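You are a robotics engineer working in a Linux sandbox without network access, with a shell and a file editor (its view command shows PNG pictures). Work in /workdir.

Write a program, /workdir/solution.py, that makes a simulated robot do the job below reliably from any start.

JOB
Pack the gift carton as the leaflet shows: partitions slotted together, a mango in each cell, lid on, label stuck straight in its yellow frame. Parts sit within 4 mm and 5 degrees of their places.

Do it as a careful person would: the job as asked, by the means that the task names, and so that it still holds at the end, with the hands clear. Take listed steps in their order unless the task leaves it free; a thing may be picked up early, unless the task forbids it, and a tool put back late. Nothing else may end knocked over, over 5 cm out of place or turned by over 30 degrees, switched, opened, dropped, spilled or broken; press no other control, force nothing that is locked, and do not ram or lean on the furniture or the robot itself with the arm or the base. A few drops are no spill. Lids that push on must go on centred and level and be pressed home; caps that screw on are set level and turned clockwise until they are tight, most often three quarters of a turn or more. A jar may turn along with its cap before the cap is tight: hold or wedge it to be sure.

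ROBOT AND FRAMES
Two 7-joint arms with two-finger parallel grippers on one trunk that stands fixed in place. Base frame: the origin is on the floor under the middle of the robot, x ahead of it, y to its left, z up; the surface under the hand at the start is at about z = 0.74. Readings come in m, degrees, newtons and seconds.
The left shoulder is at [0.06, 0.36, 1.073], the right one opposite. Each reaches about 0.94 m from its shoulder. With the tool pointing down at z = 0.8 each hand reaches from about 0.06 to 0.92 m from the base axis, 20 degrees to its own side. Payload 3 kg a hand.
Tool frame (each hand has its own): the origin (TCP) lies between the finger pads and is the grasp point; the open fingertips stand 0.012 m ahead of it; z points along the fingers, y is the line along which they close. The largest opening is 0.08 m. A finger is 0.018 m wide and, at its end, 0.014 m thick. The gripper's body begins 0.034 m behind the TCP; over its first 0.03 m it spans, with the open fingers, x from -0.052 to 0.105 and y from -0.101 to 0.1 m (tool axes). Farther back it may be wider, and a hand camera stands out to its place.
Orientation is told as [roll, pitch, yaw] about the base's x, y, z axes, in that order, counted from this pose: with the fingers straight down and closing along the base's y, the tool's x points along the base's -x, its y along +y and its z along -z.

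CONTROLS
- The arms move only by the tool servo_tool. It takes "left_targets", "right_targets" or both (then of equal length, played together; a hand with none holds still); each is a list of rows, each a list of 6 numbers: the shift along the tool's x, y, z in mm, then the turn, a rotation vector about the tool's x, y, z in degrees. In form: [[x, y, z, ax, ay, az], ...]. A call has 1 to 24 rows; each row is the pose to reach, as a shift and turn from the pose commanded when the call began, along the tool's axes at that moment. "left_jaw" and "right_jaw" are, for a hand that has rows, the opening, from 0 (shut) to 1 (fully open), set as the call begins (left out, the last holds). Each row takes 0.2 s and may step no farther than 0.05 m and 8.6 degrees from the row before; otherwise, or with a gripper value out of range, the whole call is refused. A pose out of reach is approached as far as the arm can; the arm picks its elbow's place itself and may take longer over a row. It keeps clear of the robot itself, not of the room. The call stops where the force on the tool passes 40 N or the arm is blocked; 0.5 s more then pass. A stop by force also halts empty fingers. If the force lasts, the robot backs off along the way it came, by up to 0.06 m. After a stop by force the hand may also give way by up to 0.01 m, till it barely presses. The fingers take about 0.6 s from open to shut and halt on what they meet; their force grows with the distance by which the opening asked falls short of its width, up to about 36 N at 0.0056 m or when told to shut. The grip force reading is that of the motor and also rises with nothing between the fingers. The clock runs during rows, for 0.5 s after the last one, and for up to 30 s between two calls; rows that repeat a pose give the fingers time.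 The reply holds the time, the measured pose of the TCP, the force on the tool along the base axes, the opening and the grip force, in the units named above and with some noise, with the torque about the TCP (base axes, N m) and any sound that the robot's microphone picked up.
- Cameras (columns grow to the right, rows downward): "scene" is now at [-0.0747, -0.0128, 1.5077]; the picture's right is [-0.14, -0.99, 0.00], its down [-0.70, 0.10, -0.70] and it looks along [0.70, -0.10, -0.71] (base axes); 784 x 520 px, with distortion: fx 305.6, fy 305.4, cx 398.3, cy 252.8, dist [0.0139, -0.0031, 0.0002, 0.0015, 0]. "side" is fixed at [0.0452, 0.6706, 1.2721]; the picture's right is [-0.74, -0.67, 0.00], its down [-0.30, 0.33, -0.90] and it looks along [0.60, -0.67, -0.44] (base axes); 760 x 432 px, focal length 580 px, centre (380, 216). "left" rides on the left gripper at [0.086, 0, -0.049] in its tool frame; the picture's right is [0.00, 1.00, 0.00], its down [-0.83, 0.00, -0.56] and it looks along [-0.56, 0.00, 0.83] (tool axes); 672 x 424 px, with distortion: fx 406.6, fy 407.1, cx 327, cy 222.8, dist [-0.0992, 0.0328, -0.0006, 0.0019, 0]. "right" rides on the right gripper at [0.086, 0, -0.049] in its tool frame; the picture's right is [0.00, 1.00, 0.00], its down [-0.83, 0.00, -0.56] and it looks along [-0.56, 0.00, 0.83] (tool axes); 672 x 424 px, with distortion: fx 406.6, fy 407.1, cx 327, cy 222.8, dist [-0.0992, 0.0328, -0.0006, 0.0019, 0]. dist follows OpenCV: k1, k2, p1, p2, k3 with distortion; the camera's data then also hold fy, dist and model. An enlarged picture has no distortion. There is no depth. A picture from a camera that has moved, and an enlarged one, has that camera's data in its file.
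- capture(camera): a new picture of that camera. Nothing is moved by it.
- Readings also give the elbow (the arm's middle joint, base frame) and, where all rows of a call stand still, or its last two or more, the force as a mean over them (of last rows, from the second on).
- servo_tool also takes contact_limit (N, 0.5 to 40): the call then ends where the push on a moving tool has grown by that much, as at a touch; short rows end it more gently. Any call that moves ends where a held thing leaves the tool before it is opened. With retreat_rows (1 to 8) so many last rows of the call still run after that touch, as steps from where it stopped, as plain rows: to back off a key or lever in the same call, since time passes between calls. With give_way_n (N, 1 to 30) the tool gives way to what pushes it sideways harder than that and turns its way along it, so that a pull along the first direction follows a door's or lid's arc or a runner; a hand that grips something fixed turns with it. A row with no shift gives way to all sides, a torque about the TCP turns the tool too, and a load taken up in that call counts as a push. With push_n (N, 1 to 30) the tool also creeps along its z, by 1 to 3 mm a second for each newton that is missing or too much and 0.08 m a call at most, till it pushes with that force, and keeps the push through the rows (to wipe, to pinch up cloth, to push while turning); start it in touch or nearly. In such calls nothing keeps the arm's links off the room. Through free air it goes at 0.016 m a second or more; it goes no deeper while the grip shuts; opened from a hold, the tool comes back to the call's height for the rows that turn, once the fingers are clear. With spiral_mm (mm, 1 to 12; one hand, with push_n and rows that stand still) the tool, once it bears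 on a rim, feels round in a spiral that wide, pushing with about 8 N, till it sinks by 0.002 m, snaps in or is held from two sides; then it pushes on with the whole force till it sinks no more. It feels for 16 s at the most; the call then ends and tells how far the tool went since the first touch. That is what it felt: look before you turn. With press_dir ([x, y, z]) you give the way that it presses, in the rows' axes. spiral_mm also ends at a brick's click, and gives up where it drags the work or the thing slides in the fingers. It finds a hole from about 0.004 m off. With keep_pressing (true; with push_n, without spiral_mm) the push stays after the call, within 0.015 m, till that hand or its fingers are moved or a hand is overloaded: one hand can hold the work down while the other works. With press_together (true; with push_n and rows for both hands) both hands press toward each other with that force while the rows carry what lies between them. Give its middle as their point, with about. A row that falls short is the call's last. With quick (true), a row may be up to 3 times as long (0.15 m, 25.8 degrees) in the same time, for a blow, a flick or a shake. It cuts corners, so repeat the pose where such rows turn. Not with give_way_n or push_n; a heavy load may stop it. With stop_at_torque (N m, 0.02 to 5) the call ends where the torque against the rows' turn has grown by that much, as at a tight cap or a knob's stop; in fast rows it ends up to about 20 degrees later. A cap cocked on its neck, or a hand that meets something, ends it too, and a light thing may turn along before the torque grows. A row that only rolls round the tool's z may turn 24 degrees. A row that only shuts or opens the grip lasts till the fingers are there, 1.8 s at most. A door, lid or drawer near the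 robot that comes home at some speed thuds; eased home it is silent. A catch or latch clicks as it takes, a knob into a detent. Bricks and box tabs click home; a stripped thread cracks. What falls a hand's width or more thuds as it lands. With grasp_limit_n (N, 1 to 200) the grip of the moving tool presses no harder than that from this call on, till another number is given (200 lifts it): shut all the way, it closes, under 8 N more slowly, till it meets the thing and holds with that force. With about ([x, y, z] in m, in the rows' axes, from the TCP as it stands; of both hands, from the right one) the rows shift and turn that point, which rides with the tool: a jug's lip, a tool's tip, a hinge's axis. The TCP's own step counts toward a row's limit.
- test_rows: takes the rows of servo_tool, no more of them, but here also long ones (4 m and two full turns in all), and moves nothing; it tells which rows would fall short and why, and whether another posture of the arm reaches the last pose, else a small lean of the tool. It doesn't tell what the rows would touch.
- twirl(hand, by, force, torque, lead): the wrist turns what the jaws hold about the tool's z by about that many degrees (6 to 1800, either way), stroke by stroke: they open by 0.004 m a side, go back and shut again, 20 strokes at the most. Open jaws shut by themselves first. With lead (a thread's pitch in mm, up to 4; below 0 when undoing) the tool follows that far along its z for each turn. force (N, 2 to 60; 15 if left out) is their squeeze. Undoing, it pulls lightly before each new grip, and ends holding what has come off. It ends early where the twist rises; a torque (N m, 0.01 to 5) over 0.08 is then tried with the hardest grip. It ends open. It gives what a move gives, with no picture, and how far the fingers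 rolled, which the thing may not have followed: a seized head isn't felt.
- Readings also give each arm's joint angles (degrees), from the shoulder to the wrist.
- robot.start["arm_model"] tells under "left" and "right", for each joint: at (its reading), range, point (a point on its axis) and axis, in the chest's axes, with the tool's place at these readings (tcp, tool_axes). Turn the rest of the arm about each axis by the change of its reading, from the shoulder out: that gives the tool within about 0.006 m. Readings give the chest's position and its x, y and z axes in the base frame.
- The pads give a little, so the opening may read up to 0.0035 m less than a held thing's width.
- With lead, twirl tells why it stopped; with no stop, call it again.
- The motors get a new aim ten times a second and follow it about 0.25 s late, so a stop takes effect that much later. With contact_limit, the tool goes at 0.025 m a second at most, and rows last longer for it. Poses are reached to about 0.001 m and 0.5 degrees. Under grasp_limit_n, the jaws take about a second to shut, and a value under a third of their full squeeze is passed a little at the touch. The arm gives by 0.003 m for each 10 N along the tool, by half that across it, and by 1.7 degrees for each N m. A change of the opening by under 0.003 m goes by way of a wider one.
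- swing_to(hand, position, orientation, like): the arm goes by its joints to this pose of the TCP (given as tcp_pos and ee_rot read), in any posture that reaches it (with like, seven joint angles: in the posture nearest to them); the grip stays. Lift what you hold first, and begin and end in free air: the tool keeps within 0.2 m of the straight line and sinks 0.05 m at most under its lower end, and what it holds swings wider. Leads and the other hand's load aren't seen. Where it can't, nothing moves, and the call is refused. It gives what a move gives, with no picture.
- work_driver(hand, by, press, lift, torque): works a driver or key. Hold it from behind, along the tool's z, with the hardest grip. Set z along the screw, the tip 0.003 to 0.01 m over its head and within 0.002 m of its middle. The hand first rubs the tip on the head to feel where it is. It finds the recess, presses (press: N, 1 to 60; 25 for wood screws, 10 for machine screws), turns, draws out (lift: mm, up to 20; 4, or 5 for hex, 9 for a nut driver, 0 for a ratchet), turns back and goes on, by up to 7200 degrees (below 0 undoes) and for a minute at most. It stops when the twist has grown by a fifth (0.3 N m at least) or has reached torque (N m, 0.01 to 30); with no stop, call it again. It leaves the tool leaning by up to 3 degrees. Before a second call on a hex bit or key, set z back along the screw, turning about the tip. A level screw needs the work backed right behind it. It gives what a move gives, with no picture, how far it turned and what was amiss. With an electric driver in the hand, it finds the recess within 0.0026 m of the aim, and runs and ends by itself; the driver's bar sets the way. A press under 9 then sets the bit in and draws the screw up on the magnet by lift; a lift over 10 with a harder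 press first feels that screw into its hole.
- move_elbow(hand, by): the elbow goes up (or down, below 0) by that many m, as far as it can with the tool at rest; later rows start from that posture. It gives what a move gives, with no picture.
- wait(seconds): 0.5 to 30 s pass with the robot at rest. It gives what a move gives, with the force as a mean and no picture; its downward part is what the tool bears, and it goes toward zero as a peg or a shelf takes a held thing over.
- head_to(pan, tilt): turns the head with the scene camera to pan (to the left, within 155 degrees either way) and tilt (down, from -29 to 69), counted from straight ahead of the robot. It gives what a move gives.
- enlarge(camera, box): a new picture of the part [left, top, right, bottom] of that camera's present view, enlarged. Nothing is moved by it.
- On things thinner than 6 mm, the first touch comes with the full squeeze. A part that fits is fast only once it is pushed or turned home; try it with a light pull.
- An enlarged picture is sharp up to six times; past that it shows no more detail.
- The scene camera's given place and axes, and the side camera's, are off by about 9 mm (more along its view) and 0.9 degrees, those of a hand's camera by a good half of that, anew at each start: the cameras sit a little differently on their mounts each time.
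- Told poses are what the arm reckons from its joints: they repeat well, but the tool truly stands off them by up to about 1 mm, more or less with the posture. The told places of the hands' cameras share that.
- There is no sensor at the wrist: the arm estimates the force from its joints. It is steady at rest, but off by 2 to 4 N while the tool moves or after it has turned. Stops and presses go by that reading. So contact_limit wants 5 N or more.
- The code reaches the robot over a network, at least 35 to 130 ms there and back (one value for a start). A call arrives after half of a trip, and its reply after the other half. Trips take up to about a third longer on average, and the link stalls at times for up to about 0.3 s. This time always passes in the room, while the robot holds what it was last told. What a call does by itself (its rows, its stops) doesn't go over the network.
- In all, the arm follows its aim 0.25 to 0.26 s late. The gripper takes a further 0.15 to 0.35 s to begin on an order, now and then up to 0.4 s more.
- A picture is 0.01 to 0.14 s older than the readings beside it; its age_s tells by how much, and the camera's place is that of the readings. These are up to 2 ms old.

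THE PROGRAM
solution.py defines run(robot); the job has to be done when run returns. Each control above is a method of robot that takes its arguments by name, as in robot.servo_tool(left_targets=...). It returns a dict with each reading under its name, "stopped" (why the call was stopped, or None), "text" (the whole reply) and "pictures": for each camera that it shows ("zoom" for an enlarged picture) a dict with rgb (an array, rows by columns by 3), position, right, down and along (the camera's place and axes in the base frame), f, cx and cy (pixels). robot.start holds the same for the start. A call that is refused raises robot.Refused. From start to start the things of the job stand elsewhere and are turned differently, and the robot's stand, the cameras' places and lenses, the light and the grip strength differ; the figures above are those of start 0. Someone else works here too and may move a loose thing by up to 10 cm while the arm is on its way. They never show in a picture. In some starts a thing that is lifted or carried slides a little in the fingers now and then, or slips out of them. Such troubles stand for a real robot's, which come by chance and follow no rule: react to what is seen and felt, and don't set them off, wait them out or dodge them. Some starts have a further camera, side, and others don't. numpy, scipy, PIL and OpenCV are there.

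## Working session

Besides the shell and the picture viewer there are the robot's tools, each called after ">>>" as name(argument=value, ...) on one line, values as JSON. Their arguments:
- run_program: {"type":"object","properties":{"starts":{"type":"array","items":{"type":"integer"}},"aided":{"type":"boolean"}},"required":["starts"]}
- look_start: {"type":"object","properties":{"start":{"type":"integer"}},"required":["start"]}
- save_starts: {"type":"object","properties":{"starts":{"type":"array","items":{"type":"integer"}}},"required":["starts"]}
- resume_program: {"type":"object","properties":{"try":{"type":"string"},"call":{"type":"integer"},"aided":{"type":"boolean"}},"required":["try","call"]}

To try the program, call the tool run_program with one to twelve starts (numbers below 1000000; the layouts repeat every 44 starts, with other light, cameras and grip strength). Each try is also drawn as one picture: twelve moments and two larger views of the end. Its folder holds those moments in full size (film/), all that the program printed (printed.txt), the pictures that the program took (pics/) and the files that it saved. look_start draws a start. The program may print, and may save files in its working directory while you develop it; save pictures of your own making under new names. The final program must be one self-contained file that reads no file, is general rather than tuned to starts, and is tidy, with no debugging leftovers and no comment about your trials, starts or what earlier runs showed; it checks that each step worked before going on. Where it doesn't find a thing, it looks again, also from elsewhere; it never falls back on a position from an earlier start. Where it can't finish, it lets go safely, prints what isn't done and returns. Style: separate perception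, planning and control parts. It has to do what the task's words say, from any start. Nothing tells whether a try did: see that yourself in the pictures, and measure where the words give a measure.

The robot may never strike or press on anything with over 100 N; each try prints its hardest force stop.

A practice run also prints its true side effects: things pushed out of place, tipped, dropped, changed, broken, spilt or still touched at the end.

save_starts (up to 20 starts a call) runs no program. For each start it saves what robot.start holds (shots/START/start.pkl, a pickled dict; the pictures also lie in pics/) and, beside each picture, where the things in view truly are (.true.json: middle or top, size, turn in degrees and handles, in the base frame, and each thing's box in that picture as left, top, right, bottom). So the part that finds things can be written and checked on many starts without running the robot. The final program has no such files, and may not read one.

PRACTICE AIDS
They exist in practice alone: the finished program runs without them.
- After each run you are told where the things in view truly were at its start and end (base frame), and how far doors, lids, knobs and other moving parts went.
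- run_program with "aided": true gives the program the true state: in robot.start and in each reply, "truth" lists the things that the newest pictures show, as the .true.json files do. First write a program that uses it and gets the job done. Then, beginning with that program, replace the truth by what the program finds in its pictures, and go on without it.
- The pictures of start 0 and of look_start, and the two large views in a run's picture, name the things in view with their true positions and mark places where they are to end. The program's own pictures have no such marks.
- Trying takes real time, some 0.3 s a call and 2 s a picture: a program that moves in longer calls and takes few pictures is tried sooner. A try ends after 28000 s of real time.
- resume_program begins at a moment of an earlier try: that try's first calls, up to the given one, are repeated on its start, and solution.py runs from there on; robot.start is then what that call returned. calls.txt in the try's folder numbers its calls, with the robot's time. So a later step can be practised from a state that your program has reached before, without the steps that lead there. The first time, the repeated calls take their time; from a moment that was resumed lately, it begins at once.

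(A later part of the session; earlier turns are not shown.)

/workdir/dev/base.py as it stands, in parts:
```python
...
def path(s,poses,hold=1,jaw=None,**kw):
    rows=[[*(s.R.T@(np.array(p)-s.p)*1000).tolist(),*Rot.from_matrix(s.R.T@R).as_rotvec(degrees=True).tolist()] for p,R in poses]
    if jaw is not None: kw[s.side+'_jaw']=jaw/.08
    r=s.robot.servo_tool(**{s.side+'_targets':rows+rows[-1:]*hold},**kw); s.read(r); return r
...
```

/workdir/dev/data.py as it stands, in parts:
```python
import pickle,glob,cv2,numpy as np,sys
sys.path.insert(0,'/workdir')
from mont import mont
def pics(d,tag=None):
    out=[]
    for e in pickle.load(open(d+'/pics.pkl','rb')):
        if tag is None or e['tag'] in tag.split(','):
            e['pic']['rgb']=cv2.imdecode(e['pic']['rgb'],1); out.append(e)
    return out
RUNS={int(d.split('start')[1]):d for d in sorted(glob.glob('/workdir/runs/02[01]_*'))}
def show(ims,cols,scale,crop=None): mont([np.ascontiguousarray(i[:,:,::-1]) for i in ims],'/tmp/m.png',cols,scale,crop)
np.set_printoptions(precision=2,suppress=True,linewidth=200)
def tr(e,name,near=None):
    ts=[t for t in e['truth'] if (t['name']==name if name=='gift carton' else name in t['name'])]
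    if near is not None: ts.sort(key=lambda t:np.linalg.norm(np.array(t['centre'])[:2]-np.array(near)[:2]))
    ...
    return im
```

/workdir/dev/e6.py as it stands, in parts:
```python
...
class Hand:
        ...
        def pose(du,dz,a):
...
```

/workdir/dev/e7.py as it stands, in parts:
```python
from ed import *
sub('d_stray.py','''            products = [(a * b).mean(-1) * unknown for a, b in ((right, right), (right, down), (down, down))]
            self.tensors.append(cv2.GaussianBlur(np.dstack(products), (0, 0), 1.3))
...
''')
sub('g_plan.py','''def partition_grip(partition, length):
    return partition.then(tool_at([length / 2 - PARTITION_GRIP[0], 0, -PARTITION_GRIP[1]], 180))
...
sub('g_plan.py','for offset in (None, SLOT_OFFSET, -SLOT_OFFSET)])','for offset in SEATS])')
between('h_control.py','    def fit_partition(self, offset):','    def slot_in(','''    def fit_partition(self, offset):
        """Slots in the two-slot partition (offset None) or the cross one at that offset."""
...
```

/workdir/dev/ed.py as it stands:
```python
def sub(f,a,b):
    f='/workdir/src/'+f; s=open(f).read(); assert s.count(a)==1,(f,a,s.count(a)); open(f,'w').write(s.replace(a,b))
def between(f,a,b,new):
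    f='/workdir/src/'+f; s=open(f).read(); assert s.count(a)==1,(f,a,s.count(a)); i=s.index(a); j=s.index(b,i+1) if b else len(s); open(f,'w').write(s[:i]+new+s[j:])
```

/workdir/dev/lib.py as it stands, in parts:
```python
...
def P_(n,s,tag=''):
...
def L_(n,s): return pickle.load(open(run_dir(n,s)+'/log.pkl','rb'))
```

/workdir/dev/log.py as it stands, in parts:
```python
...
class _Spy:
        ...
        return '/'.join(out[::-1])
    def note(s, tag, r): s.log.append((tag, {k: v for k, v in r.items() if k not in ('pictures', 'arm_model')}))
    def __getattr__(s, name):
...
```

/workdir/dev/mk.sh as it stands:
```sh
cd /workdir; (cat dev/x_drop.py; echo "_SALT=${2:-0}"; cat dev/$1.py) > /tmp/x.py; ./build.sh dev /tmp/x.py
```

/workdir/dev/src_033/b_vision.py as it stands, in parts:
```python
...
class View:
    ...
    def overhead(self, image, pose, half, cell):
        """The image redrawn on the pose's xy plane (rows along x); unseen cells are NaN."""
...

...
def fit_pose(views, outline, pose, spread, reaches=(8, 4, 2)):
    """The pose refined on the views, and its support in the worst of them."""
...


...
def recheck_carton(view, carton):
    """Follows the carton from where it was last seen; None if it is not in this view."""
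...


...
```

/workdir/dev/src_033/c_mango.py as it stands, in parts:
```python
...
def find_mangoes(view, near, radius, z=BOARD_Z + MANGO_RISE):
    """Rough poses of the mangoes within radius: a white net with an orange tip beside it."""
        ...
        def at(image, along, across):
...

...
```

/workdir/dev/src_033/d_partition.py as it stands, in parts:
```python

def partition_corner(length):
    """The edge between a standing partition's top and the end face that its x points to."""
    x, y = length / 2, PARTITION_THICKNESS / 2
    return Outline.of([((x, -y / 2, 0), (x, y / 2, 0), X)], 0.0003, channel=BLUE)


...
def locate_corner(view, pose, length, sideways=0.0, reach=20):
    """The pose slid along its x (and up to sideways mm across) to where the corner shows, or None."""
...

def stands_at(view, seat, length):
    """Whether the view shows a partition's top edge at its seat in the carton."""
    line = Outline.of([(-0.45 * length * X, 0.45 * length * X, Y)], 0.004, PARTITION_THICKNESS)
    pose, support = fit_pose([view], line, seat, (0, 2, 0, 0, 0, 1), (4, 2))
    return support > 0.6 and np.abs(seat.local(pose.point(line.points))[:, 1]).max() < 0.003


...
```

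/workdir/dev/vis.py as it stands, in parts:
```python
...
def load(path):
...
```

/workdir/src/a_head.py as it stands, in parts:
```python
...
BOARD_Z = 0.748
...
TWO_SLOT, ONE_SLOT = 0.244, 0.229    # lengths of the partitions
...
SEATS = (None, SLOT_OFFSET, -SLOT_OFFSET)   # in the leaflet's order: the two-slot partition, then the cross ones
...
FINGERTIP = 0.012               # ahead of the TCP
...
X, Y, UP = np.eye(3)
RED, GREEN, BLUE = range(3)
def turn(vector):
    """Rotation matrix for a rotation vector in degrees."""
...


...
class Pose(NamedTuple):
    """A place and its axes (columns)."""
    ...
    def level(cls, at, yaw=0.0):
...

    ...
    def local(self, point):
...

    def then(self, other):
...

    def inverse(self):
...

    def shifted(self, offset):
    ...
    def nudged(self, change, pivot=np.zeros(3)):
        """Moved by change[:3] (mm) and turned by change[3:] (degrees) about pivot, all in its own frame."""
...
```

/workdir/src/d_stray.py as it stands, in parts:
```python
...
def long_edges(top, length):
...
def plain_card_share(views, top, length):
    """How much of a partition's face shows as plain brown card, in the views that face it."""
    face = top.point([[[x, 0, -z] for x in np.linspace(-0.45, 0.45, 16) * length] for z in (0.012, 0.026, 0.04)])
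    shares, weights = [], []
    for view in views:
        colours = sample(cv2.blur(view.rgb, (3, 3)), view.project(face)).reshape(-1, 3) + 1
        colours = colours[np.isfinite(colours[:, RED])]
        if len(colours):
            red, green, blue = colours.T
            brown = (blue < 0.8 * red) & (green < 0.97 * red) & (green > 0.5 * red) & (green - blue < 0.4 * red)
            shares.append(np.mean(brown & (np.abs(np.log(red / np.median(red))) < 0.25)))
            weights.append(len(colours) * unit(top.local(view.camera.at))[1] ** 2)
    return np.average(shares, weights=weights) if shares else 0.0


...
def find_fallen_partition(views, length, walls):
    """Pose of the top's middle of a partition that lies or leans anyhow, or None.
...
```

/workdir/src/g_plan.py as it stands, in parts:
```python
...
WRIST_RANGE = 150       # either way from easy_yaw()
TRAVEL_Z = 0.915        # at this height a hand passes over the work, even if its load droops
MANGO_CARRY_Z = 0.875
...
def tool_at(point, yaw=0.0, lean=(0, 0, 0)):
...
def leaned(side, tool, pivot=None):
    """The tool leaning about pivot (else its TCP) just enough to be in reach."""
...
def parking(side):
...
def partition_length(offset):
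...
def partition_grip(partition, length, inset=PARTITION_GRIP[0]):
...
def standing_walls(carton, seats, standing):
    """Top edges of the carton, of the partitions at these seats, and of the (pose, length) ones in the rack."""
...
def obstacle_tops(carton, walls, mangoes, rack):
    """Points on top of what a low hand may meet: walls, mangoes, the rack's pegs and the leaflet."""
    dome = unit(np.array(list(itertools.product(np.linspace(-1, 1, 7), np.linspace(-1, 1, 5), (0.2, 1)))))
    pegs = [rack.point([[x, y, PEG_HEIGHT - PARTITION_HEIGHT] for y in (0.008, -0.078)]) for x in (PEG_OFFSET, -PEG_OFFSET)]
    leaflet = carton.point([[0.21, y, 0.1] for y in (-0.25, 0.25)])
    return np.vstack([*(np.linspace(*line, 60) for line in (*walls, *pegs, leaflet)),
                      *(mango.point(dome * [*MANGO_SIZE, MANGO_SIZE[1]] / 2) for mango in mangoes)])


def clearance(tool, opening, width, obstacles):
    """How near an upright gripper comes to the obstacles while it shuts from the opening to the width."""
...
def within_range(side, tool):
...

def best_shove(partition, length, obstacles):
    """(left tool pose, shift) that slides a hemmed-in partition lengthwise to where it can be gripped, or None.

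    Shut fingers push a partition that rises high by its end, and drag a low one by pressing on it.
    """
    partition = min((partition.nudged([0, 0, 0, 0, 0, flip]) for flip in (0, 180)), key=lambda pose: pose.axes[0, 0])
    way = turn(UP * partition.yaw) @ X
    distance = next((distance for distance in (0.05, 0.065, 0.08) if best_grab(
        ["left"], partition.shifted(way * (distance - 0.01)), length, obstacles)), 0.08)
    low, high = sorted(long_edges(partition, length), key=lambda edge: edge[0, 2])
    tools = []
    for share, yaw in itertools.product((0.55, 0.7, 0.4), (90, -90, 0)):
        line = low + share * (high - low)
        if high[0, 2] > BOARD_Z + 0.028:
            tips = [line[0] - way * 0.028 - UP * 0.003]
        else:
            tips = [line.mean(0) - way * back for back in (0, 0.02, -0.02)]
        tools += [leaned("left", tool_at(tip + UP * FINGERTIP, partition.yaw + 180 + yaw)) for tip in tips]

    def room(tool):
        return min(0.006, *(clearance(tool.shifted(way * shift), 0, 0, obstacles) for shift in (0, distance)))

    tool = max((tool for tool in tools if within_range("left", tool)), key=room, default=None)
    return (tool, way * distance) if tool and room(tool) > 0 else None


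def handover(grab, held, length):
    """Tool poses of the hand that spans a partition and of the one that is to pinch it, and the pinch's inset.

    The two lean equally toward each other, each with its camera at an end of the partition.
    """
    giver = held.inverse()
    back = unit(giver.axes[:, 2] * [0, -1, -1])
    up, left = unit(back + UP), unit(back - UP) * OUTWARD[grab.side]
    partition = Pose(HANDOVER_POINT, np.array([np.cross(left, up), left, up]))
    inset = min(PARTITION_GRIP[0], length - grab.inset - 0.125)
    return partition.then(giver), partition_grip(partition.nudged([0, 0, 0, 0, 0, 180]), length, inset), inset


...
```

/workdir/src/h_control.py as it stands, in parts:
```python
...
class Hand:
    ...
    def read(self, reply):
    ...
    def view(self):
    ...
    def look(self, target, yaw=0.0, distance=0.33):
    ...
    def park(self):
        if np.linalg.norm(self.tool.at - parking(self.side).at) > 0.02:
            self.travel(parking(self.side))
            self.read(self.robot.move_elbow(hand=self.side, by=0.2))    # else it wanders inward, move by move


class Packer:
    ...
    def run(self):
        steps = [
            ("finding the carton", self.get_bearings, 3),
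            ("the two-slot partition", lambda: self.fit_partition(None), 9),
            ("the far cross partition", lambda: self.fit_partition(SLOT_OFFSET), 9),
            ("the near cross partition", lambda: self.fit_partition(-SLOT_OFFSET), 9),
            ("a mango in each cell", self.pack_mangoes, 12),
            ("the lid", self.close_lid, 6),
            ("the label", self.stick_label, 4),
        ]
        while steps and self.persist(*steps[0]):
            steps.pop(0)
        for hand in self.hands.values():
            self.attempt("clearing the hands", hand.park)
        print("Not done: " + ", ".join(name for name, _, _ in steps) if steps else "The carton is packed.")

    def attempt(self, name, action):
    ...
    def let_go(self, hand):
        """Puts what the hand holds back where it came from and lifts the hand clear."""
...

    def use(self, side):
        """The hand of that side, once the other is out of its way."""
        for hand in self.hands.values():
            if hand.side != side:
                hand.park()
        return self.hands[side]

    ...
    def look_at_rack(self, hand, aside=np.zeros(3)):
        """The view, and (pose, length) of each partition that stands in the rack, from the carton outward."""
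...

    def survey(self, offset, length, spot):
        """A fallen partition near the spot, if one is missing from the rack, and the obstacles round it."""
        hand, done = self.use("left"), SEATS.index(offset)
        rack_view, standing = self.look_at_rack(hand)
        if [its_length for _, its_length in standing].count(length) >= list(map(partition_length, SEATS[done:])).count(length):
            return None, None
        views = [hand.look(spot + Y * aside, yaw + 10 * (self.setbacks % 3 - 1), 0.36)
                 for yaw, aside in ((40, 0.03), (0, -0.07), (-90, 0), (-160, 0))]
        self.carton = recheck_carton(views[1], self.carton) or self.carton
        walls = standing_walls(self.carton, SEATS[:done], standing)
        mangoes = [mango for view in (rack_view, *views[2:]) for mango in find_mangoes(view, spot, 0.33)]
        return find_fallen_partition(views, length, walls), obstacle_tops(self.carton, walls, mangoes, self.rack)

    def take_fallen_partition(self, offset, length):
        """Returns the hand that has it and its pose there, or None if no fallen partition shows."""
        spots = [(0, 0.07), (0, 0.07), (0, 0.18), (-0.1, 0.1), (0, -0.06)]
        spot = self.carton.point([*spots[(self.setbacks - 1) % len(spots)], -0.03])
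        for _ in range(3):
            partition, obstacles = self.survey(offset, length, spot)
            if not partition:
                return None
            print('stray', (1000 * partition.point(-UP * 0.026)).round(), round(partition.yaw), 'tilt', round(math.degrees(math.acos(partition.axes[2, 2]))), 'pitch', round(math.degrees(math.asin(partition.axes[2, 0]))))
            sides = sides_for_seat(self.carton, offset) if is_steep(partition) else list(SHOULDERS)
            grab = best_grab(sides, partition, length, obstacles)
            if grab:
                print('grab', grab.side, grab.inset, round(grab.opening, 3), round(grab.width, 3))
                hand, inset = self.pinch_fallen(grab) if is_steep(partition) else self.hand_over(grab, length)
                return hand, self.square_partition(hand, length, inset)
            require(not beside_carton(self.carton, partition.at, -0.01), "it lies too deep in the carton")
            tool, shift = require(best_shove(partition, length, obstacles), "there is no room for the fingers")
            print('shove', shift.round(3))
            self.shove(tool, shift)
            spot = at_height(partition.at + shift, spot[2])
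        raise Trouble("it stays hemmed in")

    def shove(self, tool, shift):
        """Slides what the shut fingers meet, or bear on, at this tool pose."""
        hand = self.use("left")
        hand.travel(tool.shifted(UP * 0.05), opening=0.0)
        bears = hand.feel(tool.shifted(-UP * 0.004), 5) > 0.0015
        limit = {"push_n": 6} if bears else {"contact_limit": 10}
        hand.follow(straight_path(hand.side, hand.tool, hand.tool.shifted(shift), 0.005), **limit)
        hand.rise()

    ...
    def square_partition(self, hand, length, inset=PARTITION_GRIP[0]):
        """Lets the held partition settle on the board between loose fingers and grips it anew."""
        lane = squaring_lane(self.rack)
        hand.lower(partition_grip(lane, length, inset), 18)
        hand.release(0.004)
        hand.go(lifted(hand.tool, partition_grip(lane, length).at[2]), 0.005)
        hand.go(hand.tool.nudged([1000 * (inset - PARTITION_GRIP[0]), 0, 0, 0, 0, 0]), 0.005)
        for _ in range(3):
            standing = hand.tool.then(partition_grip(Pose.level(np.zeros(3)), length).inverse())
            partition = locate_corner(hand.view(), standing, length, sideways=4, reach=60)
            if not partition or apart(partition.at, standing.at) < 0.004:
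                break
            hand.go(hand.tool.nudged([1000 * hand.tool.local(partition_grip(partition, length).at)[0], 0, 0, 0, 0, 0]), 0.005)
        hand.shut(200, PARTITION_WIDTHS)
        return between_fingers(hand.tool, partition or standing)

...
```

View /tmp/m.png

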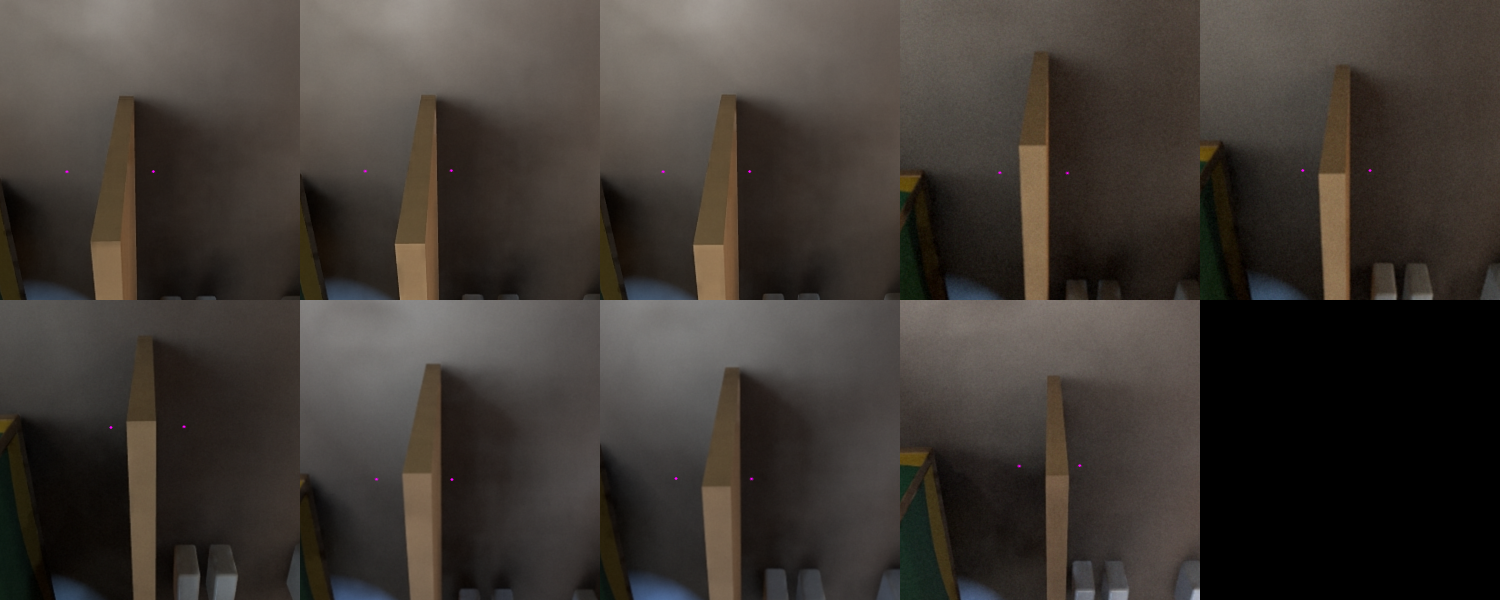

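```bash
cd /workdir/dev; python - <<'E'
from lib import *
L=L_(34,1)
for i,(t,r) in enumerate(L):
    if 't' in r and (t.endswith('park') or (i and 'hand_over' in t and np.abs(np.subtract(r['right_joint angles'],last)).max()>5)): print(i,t[-22:],np.round(r['left_joint angles']).astype(int),np.round(r['right_joint angles']).astype(int),r['right_elbow'])
    if 't' in r: last=r['right_joint angles']
for n,ss in ((33,(24,26,27,30,47)),(34,(9,14,18,35))):
  for s in ss:
    L=[r for t,r in L_(n,s) if 't' in r]
    for k in('left','right'):
        J=np.array([r[k+'_joint angles'] for r in L]); print(s,k,J.min(0).round().astype(int),J.max(0).round().astype(int))
import pickle,glob
st=pickle.load(open(glob.glob('/workdir/shots/*/start.pkl')[0],'rb')); print([j['range'] for j in st['arm_model']['right']['joints']] if 'joints' in st['arm_model']['right'] else st['arm_model']['right'])
E
```

```text
2 arings/search/use/park [  4 -25   5 140   2  65   8] [ -1 -23 -18 145  -8  57 -13] [0.0091, -0.386, 1.395]
6 /get_bearings/use/park [ -8 -22 -12 145  -5  57 -16] [ -1 -23 -18 145  -8  58 -13] [0.0079, -0.385, 1.394]
18 /get_bearings/use/park [ -8 -22 -12 145  -5  57 -16] [-16 -22  -3 145  -1  56 -19] [0.0179, -0.3531, 1.3971]
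61 partition/hand_over/go [  0 -12  41 146  95  28 -35] [  21   -8   -8  134   38   53 -135] [0.1008, -0.357, 1.3971]
62 partition/hand_over/go [  0 -12  41 146  95  28 -35] [  27    6   -3  121   59   49 -194] [0.1629, -0.3118, 1.3791]
63 rtition/hand_over/feel [  0 -12  41 146  95  28 -35] [  29   12    0  118   64   44 -197] [0.1891, -0.289, 1.3648]
68 ion/hand_over/use/park [-37 -23  16 144   7  58 -25] [  29   12    0  118   64   44 -197] [0.1891, -0.289, 1.3648]
69 partition/hand_over/go [-37 -23  16 144   7  58 -25] [  43   18   -8  104    3   59 -147] [0.196, -0.251, 1.3492]
109 fit_partition/use/park [-37 -23  16 144   7  58 -25] [ 14 -26 -32 144 -16  59  -7] [-0.0021, -0.42, 1.3881]
170 partition/hand_over/go [ 16  -4  16 139  64  49 -19] [  72  -17  -57  136   21   47 -122] [0.1111, -0.427, 1.3891]
171 partition/hand_over/go [ 16  -4  16 139  64  49 -19] [  90   13  -69  121   68   58 -198] [0.1381, -0.2619, 1.3751]
172 rtition/hand_over/feel [ 16  -4  16 139  64  49 -19] [  85   21  -61  119   78   57 -202] [0.145, -0.2158, 1.354]
177 ion/hand_over/use/park [-19 -21  -1 144   0  57 -20] [  85   21  -61  119   78   57 -202] [0.1451, -0.2171, 1.354]
178 partition/hand_over/go [-19 -21  -1 144   0  57 -20] [  95   40  -72  102   40   69 -168] [0.1189, -0.133, 1.3011]
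201 fit_partition/use/park [-19 -21  -1 144   0  57 -20] [ 130   25 -151  144   14   59  -30] [0.047, -0.283, 1.39]
279 partition/hand_over/go [ 38 -11   2 148  78  29 -24] [ 136   14 -126  133   49   61 -142] [0.0828, -0.29, 1.391]
280 partition/hand_over/go [ 38 -11   2 148  78  29 -24] [ 138  -12 -111  123   46   41 -187] [0.1811, -0.364, 1.3768]
281 rtition/hand_over/feel [ 38 -11   2 148  78  29 -24] [ 146  -25 -112  123   34   29 -180] [0.2359, -0.385, 1.3471]
286 ion/hand_over/use/park [ -7 -22 -12 145  -5  57 -16] [ 146  -25 -112  123   34   28 -180] [0.2349, -0.385, 1.3469]
287 partition/hand_over/go [ -7 -22 -12 145  -5  57 -16] [ 164  -30 -120  104  -29   64 -126] [0.265, -0.3451, 1.3271]
298 fit_partition/use/park [ -7 -22 -12 144  -6  58 -15] [ 36 -35 -52 143 -30  63   4] [-0.016, -0.494, 1.3611]
335 partition/hand_over/go [  35   15  -10  116   66   40 -201] [ 98 -25 -64 142  29  28   8] [0.148, -0.4481, 1.3749]
336 rtition/hand_over/feel [  35   15  -10  116   66   40 -201] [122 -21 -82 139  40  22   0] [0.1841, -0.4052, 1.3718]
342 ion/hand_over/use/park [-11 -22  -9 145  -4  57 -17] [122 -21 -82 139  40  21   0] [0.1831, -0.4031, 1.3729]
343 partition/hand_over/go [-11 -22  -9 145  -4  57 -17] [110  12 -71 122  13  55  32] [0.1019, -0.2488, 1.3769]
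24 left [ -52  -32   -7   60  -42   24 -178] [ 15  67  54 149  13  82  90]
24 right [-41 -24 -26  49 -47  25 -84] [ 38  72  55 145  45  80  94]
26 left [ -33  -23  -15   55  -39   23 -182] [ 32  69  42 145   6  87  94]
26 right [-22 -22 -27  49 -29  18 -67] [ 40  74  23 149  66  73  86]
27 left [ -31  -23  -13   67  -36   17 -186] [ 30  59  43 145   7  82  99]
27 right [ -48  -25  -29   53  -48   22 -116] [ 42  73  49 145  71  77  94]
30 left [ -28  -23  -14   54  -36   23 -175] [ 34  69  41 145   3  90  98]
30 right [ -72  -33  -25   48  -59   19 -181] [ 31  77  62 154  64  79  83]
47 left [ -22  -43  -17   54  -34   16 -180] [ 36  66  37 159  12  84 100]
47 right [ -52  -27  -19   59  -54   14 -113] [ 40  67  52 161  65  74  83]
9 left [-156  -25  -12   63  -45   15 -120] [ 28  61 139 146  19  85  99]
9 right [ -21  -22  -28   95   -7   31 -195] [ 69  47  27 145  59  68  89]
14 left [ -60  -28   -8   70  -36   18 -148] [ 20  60  59 145  78  78  93]
14 right [ -23  -28  -40   71  -20   39 -198] [ 77  62  25 145  65  76  95]
18 left [ -75  -36   -8   54  -47   22 -180] [ 23  64  62 145  32  86  93]
18 right [-20 -25 -30  71 -30  38 -62] [ 37  58  36 145  69  76  89]
35 left [ -27  -26  -16   53  -40   16 -138] [ 40  71  56 152  79  82  99]
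35 right [ -16  -29  -73   92  -22   39 -198] [ 92  59  22 145  66  69  88]
{'at': [16.07, 18.84, 4.94, 97.05, -1.76, 64.14, 21.52], 'range': [[-164.0, 164.0], [-99.0, 99.0], [-164.0, 164.0], [6.0, 174.0], [-164.0, 164.0], [-33.0, 179.0], [-209.0, 119.0]], 'point': [[0.06, -0.36, 0.0], [0.06, -0.36, 0.0], [0.1581, -0.3317, 0.2991], [0.2309, -0.3034, 0.2725], [0.5868, -0.1658, 0.1795], [0.5868, -0.1658, 0.1795], [0.6687, -0.1335, 0.0726]], 'axis': [[0.0, 0.0, 1.0], [-0.2769, 0.9609, 0.0], [0.3104, 0.0894, 0.9464], [-0.3541, 0.9348, 0.0278], [0.8374, 0.3301, -0.4356], [-0.3667, 0.9303, 0.0001], [0.0006, 0.0004, -1.0]], 'slides': [False, False, False, False, False, False, False], 'tcp': [0.6688, -0.1335, -0.0274], 'tool_axes': [[-1.0, 0.0001, -0.0006], [0.0001, 1.0, 0.0004], [0.0006, 0.0004, -1.0]]}
```

```bash
cd /workdir/dev; python - <<'E'
from lib import *
P=P_(34,24); 
for e in P[-12:]: print(e['call'],e['tag'][-40:],[(t['centre'],t['tilt']) for t in e['truth'] if 'slot' in t['name'] and t['centre'][1]>.2])
S=[e for e in P if 'survey' in e['tag']][-5:]
print([t for e in P for t in e['truth'] if 'leaflet' in t['name']][:1])
print(len(S),[e['call'] for e in S])
Q=[e for e in P_(34,5,'survey')][:5]+[e for e in P_(34,30,'survey')][-5:]
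show([e['v'].rgb.astype(np.uint8) for e in P[-3:]+Q[2:5]+Q[7:]],3,0.7)
E
```

```text
176 on/take_partition/look_at_rack/look/view [([0.698, 0.241, 0.782], 6)]
179 _main/fit_partition/take_partition/view [([0.698, 0.241, 0.782], 6)]
182 on/take_partition/look_at_rack/look/view [([0.698, 0.241, 0.782], 6)]
185 _main/fit_partition/take_partition/view [([0.698, 0.241, 0.782], 6)]
189 partition_is_in/look_at_carton/look/view [([0.698, 0.241, 0.782], 6)]
191 _partition/survey/look_at_rack/look/view [([0.698, 0.241, 0.782], 6)]
193 on/take_partition/look_at_rack/look/view [([0.698, 0.241, 0.782], 6)]
196 _main/fit_partition/take_partition/view [([0.698, 0.241, 0.782], 6)]
199 on/take_partition/look_at_rack/look/view [([0.698, 0.241, 0.782], 6)]
202 _main/fit_partition/take_partition/view [([0.698, 0.241, 0.782], 6)]
205 on/take_partition/look_at_rack/look/view [([0.698, 0.241, 0.782], 6)]
208 _main/fit_partition/take_partition/view [([0.698, 0.241, 0.782], 6)]
[{'name': 'gift carton leaflet', 'centre': [0.991, -0.016, 0.873], 'size': [0.42, 0.193, 0.265], 'yaw': -91.0, 'tilt': 0, 'foot_top_z': [0.74, 1.005]}]
5 [53, 97, 145, 168, 191]
```

View /tmp/m.png

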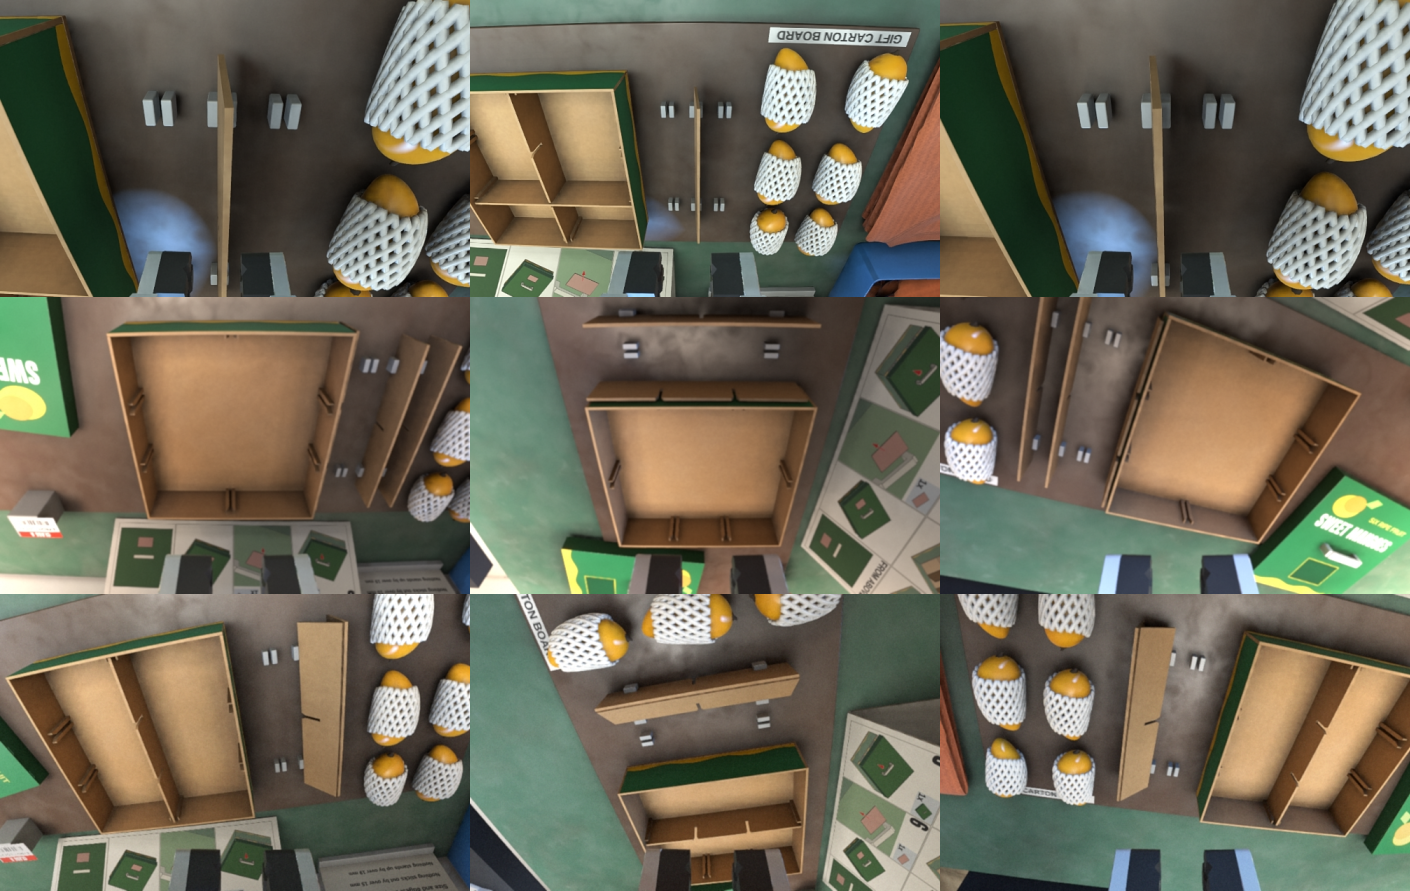

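```bash
cd /workdir/dev; cat > e8.py <<'E'
from ed import *
between('g_plan.py','def best_shove(','def handover(','''def best_shove(partition, length, obstacles):
    """(left tool pose, shift) that slides a hemmed-in partition lengthwise toward the robot, or None.

    Shut fingers push a partition that rises high by its end, and drag a low one by pressing on it.
    """
    partition = min((partition.nudged([0, 0, 0, 0, 0, flip]) for flip in (0, 180)), key=lambda pose: pose.axes[0, 0])
    way, across, _ = turn(UP * partition.yaw).T
    shift = way * 0.08
    low, high = sorted(long_edges(partition, length), key=lambda edge: edge[0, 2])
    tools = []
    for share, (yaw, back, overlap) in itertools.product((0.55, 0.7, 0.4), ((90, 26, 7), (-90, 26, 7), (180, 17, 11))):
        line = low + share * (high - low)
        if high[0, 2] > BOARD_Z + 0.028:
            tips = [line[0] + (across * aside - way * back - UP * 3) / 1000 for aside in (0, overlap, -overlap)]
        else:
            tips = [line.mean(0) - way * aside for aside in (0, 0.02, -0.02)]
        tools += [leaned("left", tool_at(tip + UP * FINGERTIP, partition.yaw + yaw)) for tip in tips]

    def room(tool):
        return min(0.003, *(clearance(tool.shifted(shift * share), 0, 0, obstacles) for share in (0, 0.5, 1)))

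    tool = max((tool for tool in tools if within_range("left", tool)), key=room, default=None)
    return (tool, shift) if tool and room(tool) > 0 else None


''')
sub('g_plan.py','[0.21, y, 0.1]','[0.25, y, 0.1]')
between('h_control.py','    def survey(','    def take_fallen_partition(','''    def survey(self, offset, length, spot):
        """A fallen partition near the spot, if one is missing from the rack, and the obstacles round it."""
        hand, done = self.use("left"), SEATS.index(offset)
        rack_view, standing = self.look_at_rack(hand)
        # Every other time, those that seem to stand are doubted too: one may sit on top of a peg.
        sure = [card for card in standing if self.setbacks % 2 or card[1] != length]
        if sum(card[1] == length for card in sure) >= sum(partition_length(seat) == length for seat in SEATS[done:]):
            return None, None
        views = [hand.look(spot + Y * aside, yaw + 10 * (self.setbacks % 3 - 1), 0.36)
                 for yaw, aside in ((40, 0.03), (0, -0.07), (-90, 0), (-160, 0))]
        self.carton = recheck_carton(views[1], self.carton) or self.carton
        fallen = find_fallen_partition(views, length, standing_walls(self.carton, SEATS[:done], sure))
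        if fallen and fallen.tilt < 12:
            standing = [card for card in standing if abs(fallen.local(card[0].at)[1]) > 0.012]
        mangoes = [mango for view in (rack_view, *views[2:]) for mango in find_mangoes(view, spot, 0.33)]
        walls = standing_walls(self.carton, SEATS[:done], standing)
        return fallen, obstacle_tops(self.carton, walls, mangoes, self.rack)

''')
sub('h_control.py','hand.tool.shifted(shift), 0.005), **limit)','hand.tool.shifted(shift), 0.004), **limit)')
sub('h_control.py','''            self.read(self.robot.move_elbow(hand=self.side, by=0.2))    # else it wanders inward, move by move
''','''            # Move by move, the elbow wanders and the shoulder winds up; this undoes both.
            self.read(self.robot.swing_to(hand=self.side, position=parking(self.side).at.tolist(),
                                          orientation=[0, 0, 0], like=EASY_POSTURE))
''')
sub('g_plan.py','TRAVEL_Z = 0.915 ','EASY_POSTURE = [0, -22, 0, 145, 0, 57, 0]      # joint angles\nTRAVEL_Z = 0.915 ')
sub('h_control.py','''            for hand in self.hands.values():
                self.let_go(hand)
''','''            for hand in self.hands.values():
                self.let_go(hand)
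            self.clear_hands()
''')
sub('h_control.py','''        for hand in self.hands.values():
            self.attempt("clearing the hands", hand.park)
''','''        self.clear_hands()
''')
sub('h_control.py','    def use(self, side):','''    def clear_hands(self):
        for hand in self.hands.values():
            self.attempt("clearing the hands", hand.park)

    def use(self, side):''')
sub('h_control.py','''            partition = locate_corner(hand.view(), standing, length, sideways=4, reach=60)
''','''            partition = search_corner(hand.view(), standing, length)
''')
sub('d_partition.py','def stands_at(','''def search_corner(view, pose, length):
    """Like locate_corner, for a partition that may be a centimetre or two along from the pose."""
    fits = (locate_corner(view, pose.nudged([along, 0, 0, 0, 0, 0]), length, 4, 60) for along in (0, -7, 7, -14, 14))
    return next(filter(None, fits), None)


def stands_at(''')
E
python e8.py; python - <<'E'
from lib import *
for s in (14,1,35,30):
  for e in P_(34,s,'square_partition')[:7]:
    v=e['v']; tool=Pose(e['p'],e['R']); t=tr(e,'slot',e['p']); length=TWO_SLOT if 'two' in t['name'] else ONE_SLOT
    standing=tool.then(partition_grip(Pose.level(np.zeros(3)), length).inverse())
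    out=[]
    for d in (0,-10,10):
        p=search_corner(v,standing.nudged([d,0,0,0,0,0]),length); out.append(p and round(standing.local(p.at)[0]*1000,1))
    print(s,e['call'],e['cam'],out,standing.local(t['centre'])*1000)
E
python sl.py 34 35 120 200 "one-slot" left "shove" | cut -c1-130; python - <<'E'
import sys; sys.path.insert(0,'/workdir/dev')
from lib import *
for t,r in L_(34,35):
    if t.endswith('shove'): print(r['text'].split('\n')[-1][:300], '|', r['stopped'])
E
```

```text
14 81 left [np.float64(-8.0), np.float64(-8.0), np.float64(-8.0)] [ -7.86   0.78 -25.38]
14 91 left [np.float64(-8.4), np.float64(-8.4), np.float64(-8.4)] [ -7.27   0.22 -25.61]
14 103 left [np.float64(-8.4), np.float64(-8.4), np.float64(-8.4)] [ -7.01  -0.28 -25.83]
14 113 left [np.float64(-7.6), np.float64(-7.6), np.float64(-7.6)] [ -7.09   0.66 -25.07]
14 130 left [np.float64(-12.2), np.float64(-12.2), None] [-12.24  -0.41 -26.74]
14 147 left [np.float64(-18.1), np.float64(-18.1), None] [-18.1    0.69 -26.5 ]
14 227 right [np.float64(-0.1), np.float64(-12.9), np.float64(-0.1)] [  1.99   0.29 -25.95]
1 77 right [np.float64(1.5), np.float64(-18.6), np.float64(1.5)] [  1.66   0.32 -25.79]
1 94 right [np.float64(1.6), np.float64(-18.5), np.float64(1.6)] [  1.43  -0.13 -25.5 ]
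1 186 right [np.float64(-0.1), np.float64(-15.9), np.float64(-0.1)] [  0.63  -0.27 -25.28]
1 350 right [np.float64(-1.5), np.float64(-15.4), np.float64(-1.5)] [ -1.3    0.46 -25.8 ]
35 107 left [np.float64(0.0), np.float64(-21.9), np.float64(0.0)] [ -0.23   0.49 -25.4 ]
35 197 right [np.float64(1.3), np.float64(-15.2), np.float64(1.3)] [  1.37   0.85 -25.72]
35 290 right [np.float64(0.3), np.float64(-14.7), np.float64(0.3)] [  0.37   0.88 -25.51]
30 74 left [np.float64(1.5), np.float64(-17.0), np.float64(1.5)] [  2.33  -0.24 -25.89]
144 _partition/shove/travel/go 253 [664 111 915] 0.0 [2 0 1]  [644 113 763] 0 t90
145 _partition/shove/travel/go 254 [663 112 826] 0.0 [1 0 1]  [644 113 763] 0 t90
146 allen_partition/shove/feel 257 [664 112 777] 0.0 [0 0 1] stopped [644 113 763] 0 t90
147 ake_fallen_partition/shove 261 [584 112 777] 0.0 [3 1 5]  [610 112 763] 1 t90
148 en_partition/shove/rise/go 263 [584 111 912] 0.0 [ 0 -1  0]  [610 112 763] 1 t90
159 _partition/shove/travel/go 286 [588 113 916] 0.0 [ 1 -1 -1]  [610 112 763] 1 t90
160 _partition/shove/travel/go 287 [588 114 826] 0.0 [1 0 0]  [610 112 763] 1 t90
161 allen_partition/shove/feel 290 [588 113 777] 0.0 [-1 -2  1] stopped [610 112 763] 1 t90
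162 ake_fallen_partition/shove 293 [539 112 776] 0.0 [ 1 -2  3]  [573 112 766] 2 t90
163 en_partition/shove/rise/go 294 [539 113 914] 0.0 [ 0 -1 -1]  [573 112 763] 2 t90
head pan, tilt: [-7.3, 46.9] | None
head pan, tilt: [-7.3, 46.9] | None
head pan, tilt: [-7.3, 46.9] | None
head pan, tilt: [-7.3, 46.9] | None
head pan, tilt: [-7.3, 46.9] | None
```

```bash
cd /workdir/dev; cat > e8.py <<'E'
from ed import *
between('d_partition.py','def search_corner(','def stands_at(','''def search_corner(view, pose, length):
    """Like locate_corner, for a partition that may be a centimetre or two along from the pose."""
    def fading(fit):
        strip = np.nan_to_num(view.overhead(view.rgb, fit.then(Pose.level(X * length / 2)), (0.001, 0.0004), 0.0002))
        inside, outside = (np.log(part.mean((0, 1)) + 10) for part in (strip[:3], strip[-3:]))
        return min(inside - outside)

    fits = (locate_corner(view, pose.nudged([along, 0, 0, 0, 0, 0]), length, 4, 60) for along in (0, -8, 8, -15, 16))
    return max(filter(None, fits), key=fading, default=None)


''')
E
python e8.py; python - <<'E'
from lib import *
import glob
for n,s in [(34,s) for s in (14,1,35,30,9,18,24)]:
  for e in P_(n,s,'square_partition')[:5]:
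    v=e['v']; tool=Pose(e['p'],e['R']); t=tr(e,'slot',e['p']); length=TWO_SLOT if 'two' in t['name'] else ONE_SLOT
    standing=tool.then(partition_grip(Pose.level(np.zeros(3)), length).inverse())
    out=[]; t0=time.time()
    for d in (0,-10,10):
        p=search_corner(v,standing.nudged([d,0,0,0,0,0]),length); out.append(p and float(round(standing.local(p.at)[0]*1000,1)))
    print(s,e['call'],e['cam'],out,standing.local(t['centre'])*1000,round((time.time()-t0)/3,1))
E
```

```text
14 81 left [-8.0, -15.8, -8.0] [ -7.86   0.78 -25.38] 0.6
14 91 left [-8.4, -8.4, -8.4] [ -7.27   0.22 -25.61] 0.6
14 103 left [-8.4, -8.4, -8.4] [ -7.01  -0.28 -25.83] 0.6
14 113 left [-7.6, -15.6, -7.6] [ -7.09   0.66 -25.07] 0.6
14 130 left [-12.2, -12.2, -12.2] [-12.24  -0.41 -26.74] 0.6
1 77 right [-24.8, -24.8, 1.5] [  1.66   0.32 -25.79] 1.0
1 94 right [-18.5, -18.5, 1.6] [  1.43  -0.13 -25.5 ] 0.8
1 186 right [-15.9, -15.9, -0.1] [  0.63  -0.27 -25.28] 0.8
1 350 right [-1.5, -15.4, -1.5] [ -1.3    0.46 -25.8 ] 1.1
35 107 left [-21.9, -21.9, 0.0] [ -0.23   0.49 -25.4 ] 0.7
35 197 right [-15.2, -15.2, 1.3] [  1.37   0.85 -25.72] 0.8
35 290 right [-14.7, -14.7, 0.3] [  0.37   0.88 -25.51] 0.8
30 74 left [-17.0, -17.0, 1.5] [  2.33  -0.24 -25.89] 0.8
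9 73 left [3.5, 3.5, 3.5] [  3.57  -0.34 -26.31] 0.8
9 126 left [-0.4, -0.4, -0.4] [  0.39   0.34 -25.95] 0.9
9 188 right [0.7, 0.7, 0.7] [ -0.27   0.5  -25.79] 0.7
18 90 left [0.7, 0.7, 0.7] [ -0.33   0.3  -25.3 ] 0.6
18 143 left [-0.9, -0.9, -0.9] [ -1.31  -0.18 -26.02] 0.8
18 252 right [-1.5, -1.5, -1.5] [ -0.29  -0.07 -25.44] 0.9
24 69 left [-0.8, -0.8, -0.8] [  0.49  -0.95 -24.9 ] 0.9
```

```bash
cd /workdir/dev; python - <<'E'
from lib import *
ims=[]
for s,k in ((1,0),(35,0),(35,1),(30,0),(14,0)):
    e=P_(34,s,'square_partition')[k]; ims.append(e['v'].rgb.astype(np.uint8)[:,180:480])
show(ims,5,1.0)
E
```

```text
(no output)
```

View /tmp/m.png

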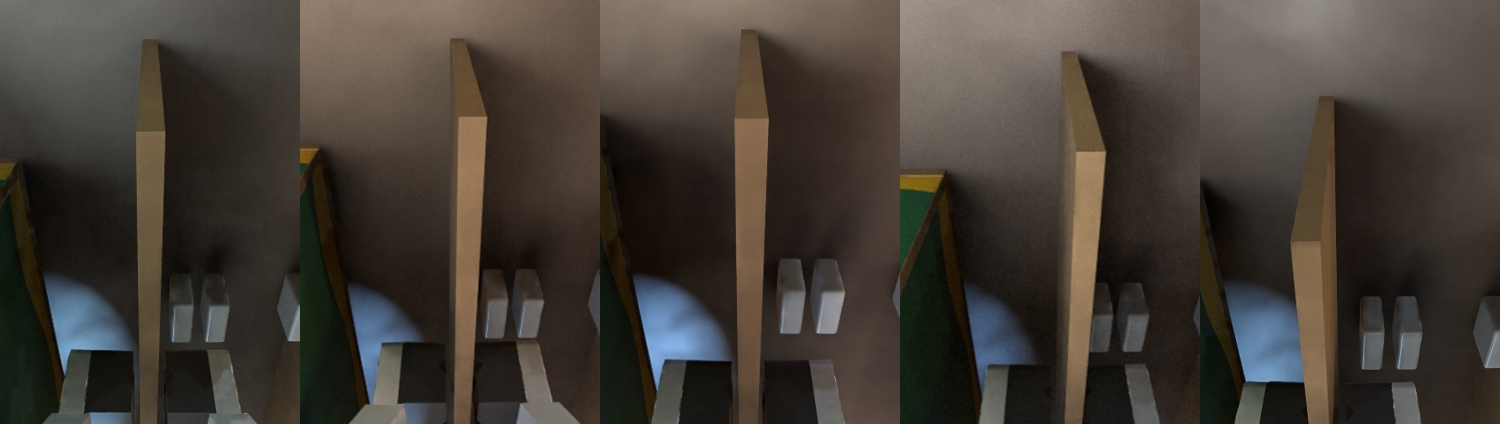

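```bash
cd /workdir/dev; cat > e8.py <<'E'
from ed import *
between('d_partition.py','def search_corner(','def stands_at(','''def search_corner(view, pose, length):
    """Like locate_corner, for a partition that may be a centimetre or two along from the pose."""
    def fading(fit):
        strip = view.overhead(view.rgb, fit.then(Pose.level(X * length / 2)), (0.001, 0.0004), 0.0002)
        top, end = (np.nan_to_num(part).mean((0, 1)) + 1 for part in (strip[:3], strip[-3:]))
        return min(np.log(top / end)) if is_brown(top) and is_brown(end) else 0.0

    fits = (locate_corner(view, pose.nudged([along, 0, 0, 0, 0, 0]), length, 4, 60) for along in (0, -8, 8, -15, 16))
    return max((fit for fit in fits if fit and fading(fit) > 0), key=fading, default=None)


''')
sub('d_partition.py','def partition_corner(length):','''def is_brown(colours):
    red, green, blue = np.moveaxis(colours, -1, 0)
    return (blue < 0.8 * red) & (green < 0.97 * red) & (green > 0.5 * red) & (green - blue < 0.4 * red)


def partition_corner(length):''')
sub('d_stray.py','''            red, green, blue = colours.T
            brown = (blue < 0.8 * red) & (green < 0.97 * red) & (green > 0.5 * red) & (green - blue < 0.4 * red)
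            shares.append(np.mean(brown & (np.abs(np.log(red / np.median(red))) < 0.25)))
''','''            even = np.abs(np.log(colours[:, RED] / np.median(colours[:, RED]))) < 0.25
            shares.append(np.mean(is_brown(colours) & even))
''')
E
python e8.py; python - <<'E'
from lib import *
import glob
for n,s in [(34,s) for s in (14,1,35,30,9,18,24)]:
  for e in P_(n,s,'square_partition')[:4]:
    v=e['v']; tool=Pose(e['p'],e['R']); t=tr(e,'slot',e['p']); length=TWO_SLOT if 'two' in t['name'] else ONE_SLOT
    standing=tool.then(partition_grip(Pose.level(np.zeros(3)), length).inverse())
    out=[]; t0=time.time()
    for d in (0,-10,10):
        p=search_corner(v,standing.nudged([d,0,0,0,0,0]),length); out.append(p and float(round(standing.local(p.at)[0]*1000,1)))
    print(s,e['call'],e['cam'],out,round(standing.local(t['centre'])[0]*1000,1),end=' | ')
E
bash mk.sh x_part 0
```

```text
14 81 left [-8.0, -8.0, -8.0] -7.9 | 14 91 left [-8.4, -8.4, -8.4] -7.3 | 14 103 left [-8.4, -8.4, -8.4] -7.0 | 14 113 left [-7.6, -7.6, -7.6] -7.1 | 1 77 right [1.5, -18.6, 1.5] 1.7 | 1 94 right [1.6, 1.6, 1.6] 1.4 | 1 186 right [-0.1, -0.1, -0.1] 0.6 | 1 350 right [-1.5, -15.4, -1.5] -1.3 | 35 107 left [-21.9, -21.9, 0.0] -0.2 | 35 197 right [1.3, 1.3, 1.3] 1.4 | 35 290 right [-14.7, -14.7, 0.3] 0.4 | 30 74 left [-17.0, -17.0, 1.5] 2.3 | 9 73 left [3.5, 3.5, 3.5] 3.6 | 9 126 left [-0.4, -0.4, -0.4] 0.4 | 9 188 right [-16.2, -16.2, 0.7] -0.3 | 18 90 left [0.7, 0.7, 0.7] -0.3 | 18 143 left [-0.9, -0.9, -0.9] -1.3 | 18 252 right [-1.5, -15.7, -1.5] -0.3 | 24 69 left [-0.8, -0.8, -0.8] 0.5 | 1868 solution.py
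```

```bash
cd /workdir/dev; cat > e8.py <<'E'
from ed import *
between('d_partition.py','def search_corner(','def stands_at(','''def search_corner(view, pose, length):
    """Like locate_corner, for a partition between loose fingers that may be two centimetres along from the pose."""
    cell, half = 0.0001, (0.022, 0.005)
    strip = np.nan_to_num(view.overhead(view.rgb, pose.then(Pose.level(X * length / 2)), half, cell)) + 1
    column = np.argmax(ndimage.uniform_filter1d((strip[..., RED] * is_brown(strip))[:220].mean(0), 29, mode="constant"))
    line = ndimage.uniform_filter1d(strip, 13, axis=1)[:, column]
    sharp, soft = (ndimage.gaussian_filter1d(np.log(line.sum(1)), blur, order=1) for blur in (3, 15))
    fading = (soft - sharp) * ndimage.binary_erosion(is_brown(line), iterations=20)
    return pose.then(Pose.level(np.array([np.argmax(fading), column, 0]) * cell - [*half, 0])) if fading.max() > 0.005 else None


''')
between('d_partition.py','def locate_corner(','def search_corner(','''def locate_corner(view, pose, length):
    """The pose slid along its x to where the corner shows, or None."""
    pose, support = fit_pose([view], partition_corner(length), pose, (8, 0, 0, 0, 0, 0), (20, 4))
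    return pose if support > 0.5 else None


''')
E
python e8.py; cat > t16.py <<'E'
from lib import *
import glob,re
for d in sorted(glob.glob('/workdir/runs/0[23]*')):
  n,s=map(int,re.findall(r'(\d+)_start(\d+)',d)[0])
  if n<int(sys.argv[1]): continue
  try: P=P_(n,s,'square_partition')[:4]
  except Exception: continue
  for e in P:
    v=e['v']; tool=Pose(e['p'],e['R']); t=tr(e,'slot',e['p']); length=TWO_SLOT if 'two' in t['name'] else ONE_SLOT
    standing=tool.then(partition_grip(Pose.level(np.zeros(3)), length).inverse())
    out=[]; t0=time.time()
    for d in (0,-10,10):
        p=search_corner(v,standing.nudged([d,0,0,0,0,0]),length); out.append(p and float(round(standing.local(p.at)[0]*1000,1)))
    print(n,s,e['call'],out,round(standing.local(t['centre'])[0]*1000,1),end=' | ')
E
python t16.py 24
```

```text
27 12 48 [-6.5, -6.5, -6.5] -6.1 | 27 12 50 [-0.7, -0.7, -0.7] 0.0 | 29 27 42 [-1.7, -1.7, -1.7] -1.7 | 29 27 93 [-2.2, -2.2, -2.2] -2.1 | 29 28 91 [-0.2, -0.2, -0.2] -0.9 | 29 31 42 [-3.3, -3.2, -3.2] -3.9 | 29 33 64 [-0.2, -0.2, -0.2] 1.4 | 33 27 87 [-2.0, -2.0, -2.0] -1.3 | 33 46 87 [0.6, 0.6, 0.6] 0.8 | 34 1 77 [1.6, 1.6, 1.6] 1.7 | 34 1 94 [1.6, 1.6, 1.6] 1.4 | 34 1 186 [-0.1, -0.1, -0.1] 0.6 | 34 1 350 [-1.5, -1.5, -1.5] -1.3 | 34 14 81 [-8.0, -8.0, -7.9] -7.9 | 34 14 91 [-8.3, -8.4, -8.3] -7.3 | 34 14 103 [-8.4, -8.4, -8.4] -7.0 | 34 14 113 [-7.6, -7.6, -7.6] -7.1 | 34 18 90 [0.7, 0.7, 0.7] -0.3 | 34 18 143 [-0.9, -0.9, -0.9] -1.3 | 34 18 252 [-1.5, -1.5, -1.5] -0.3 | 34 24 69 [-0.8, -0.8, -0.8] 0.5 | 34 30 74 [1.5, 1.5, 1.5] 2.3 | 34 35 107 [0.0, 0.0, 0.0] -0.2 | 34 35 197 [1.3, 1.3, 1.3] 1.4 | 34 35 290 [0.3, 0.3, 0.3] 0.4 | 34 9 73 [3.5, 3.5, 3.5] 3.6 | 34 9 126 [-0.4, -0.4, -0.4] 0.4 | 34 9 188 [0.7, 0.7, 0.7] -0.3 | 
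```

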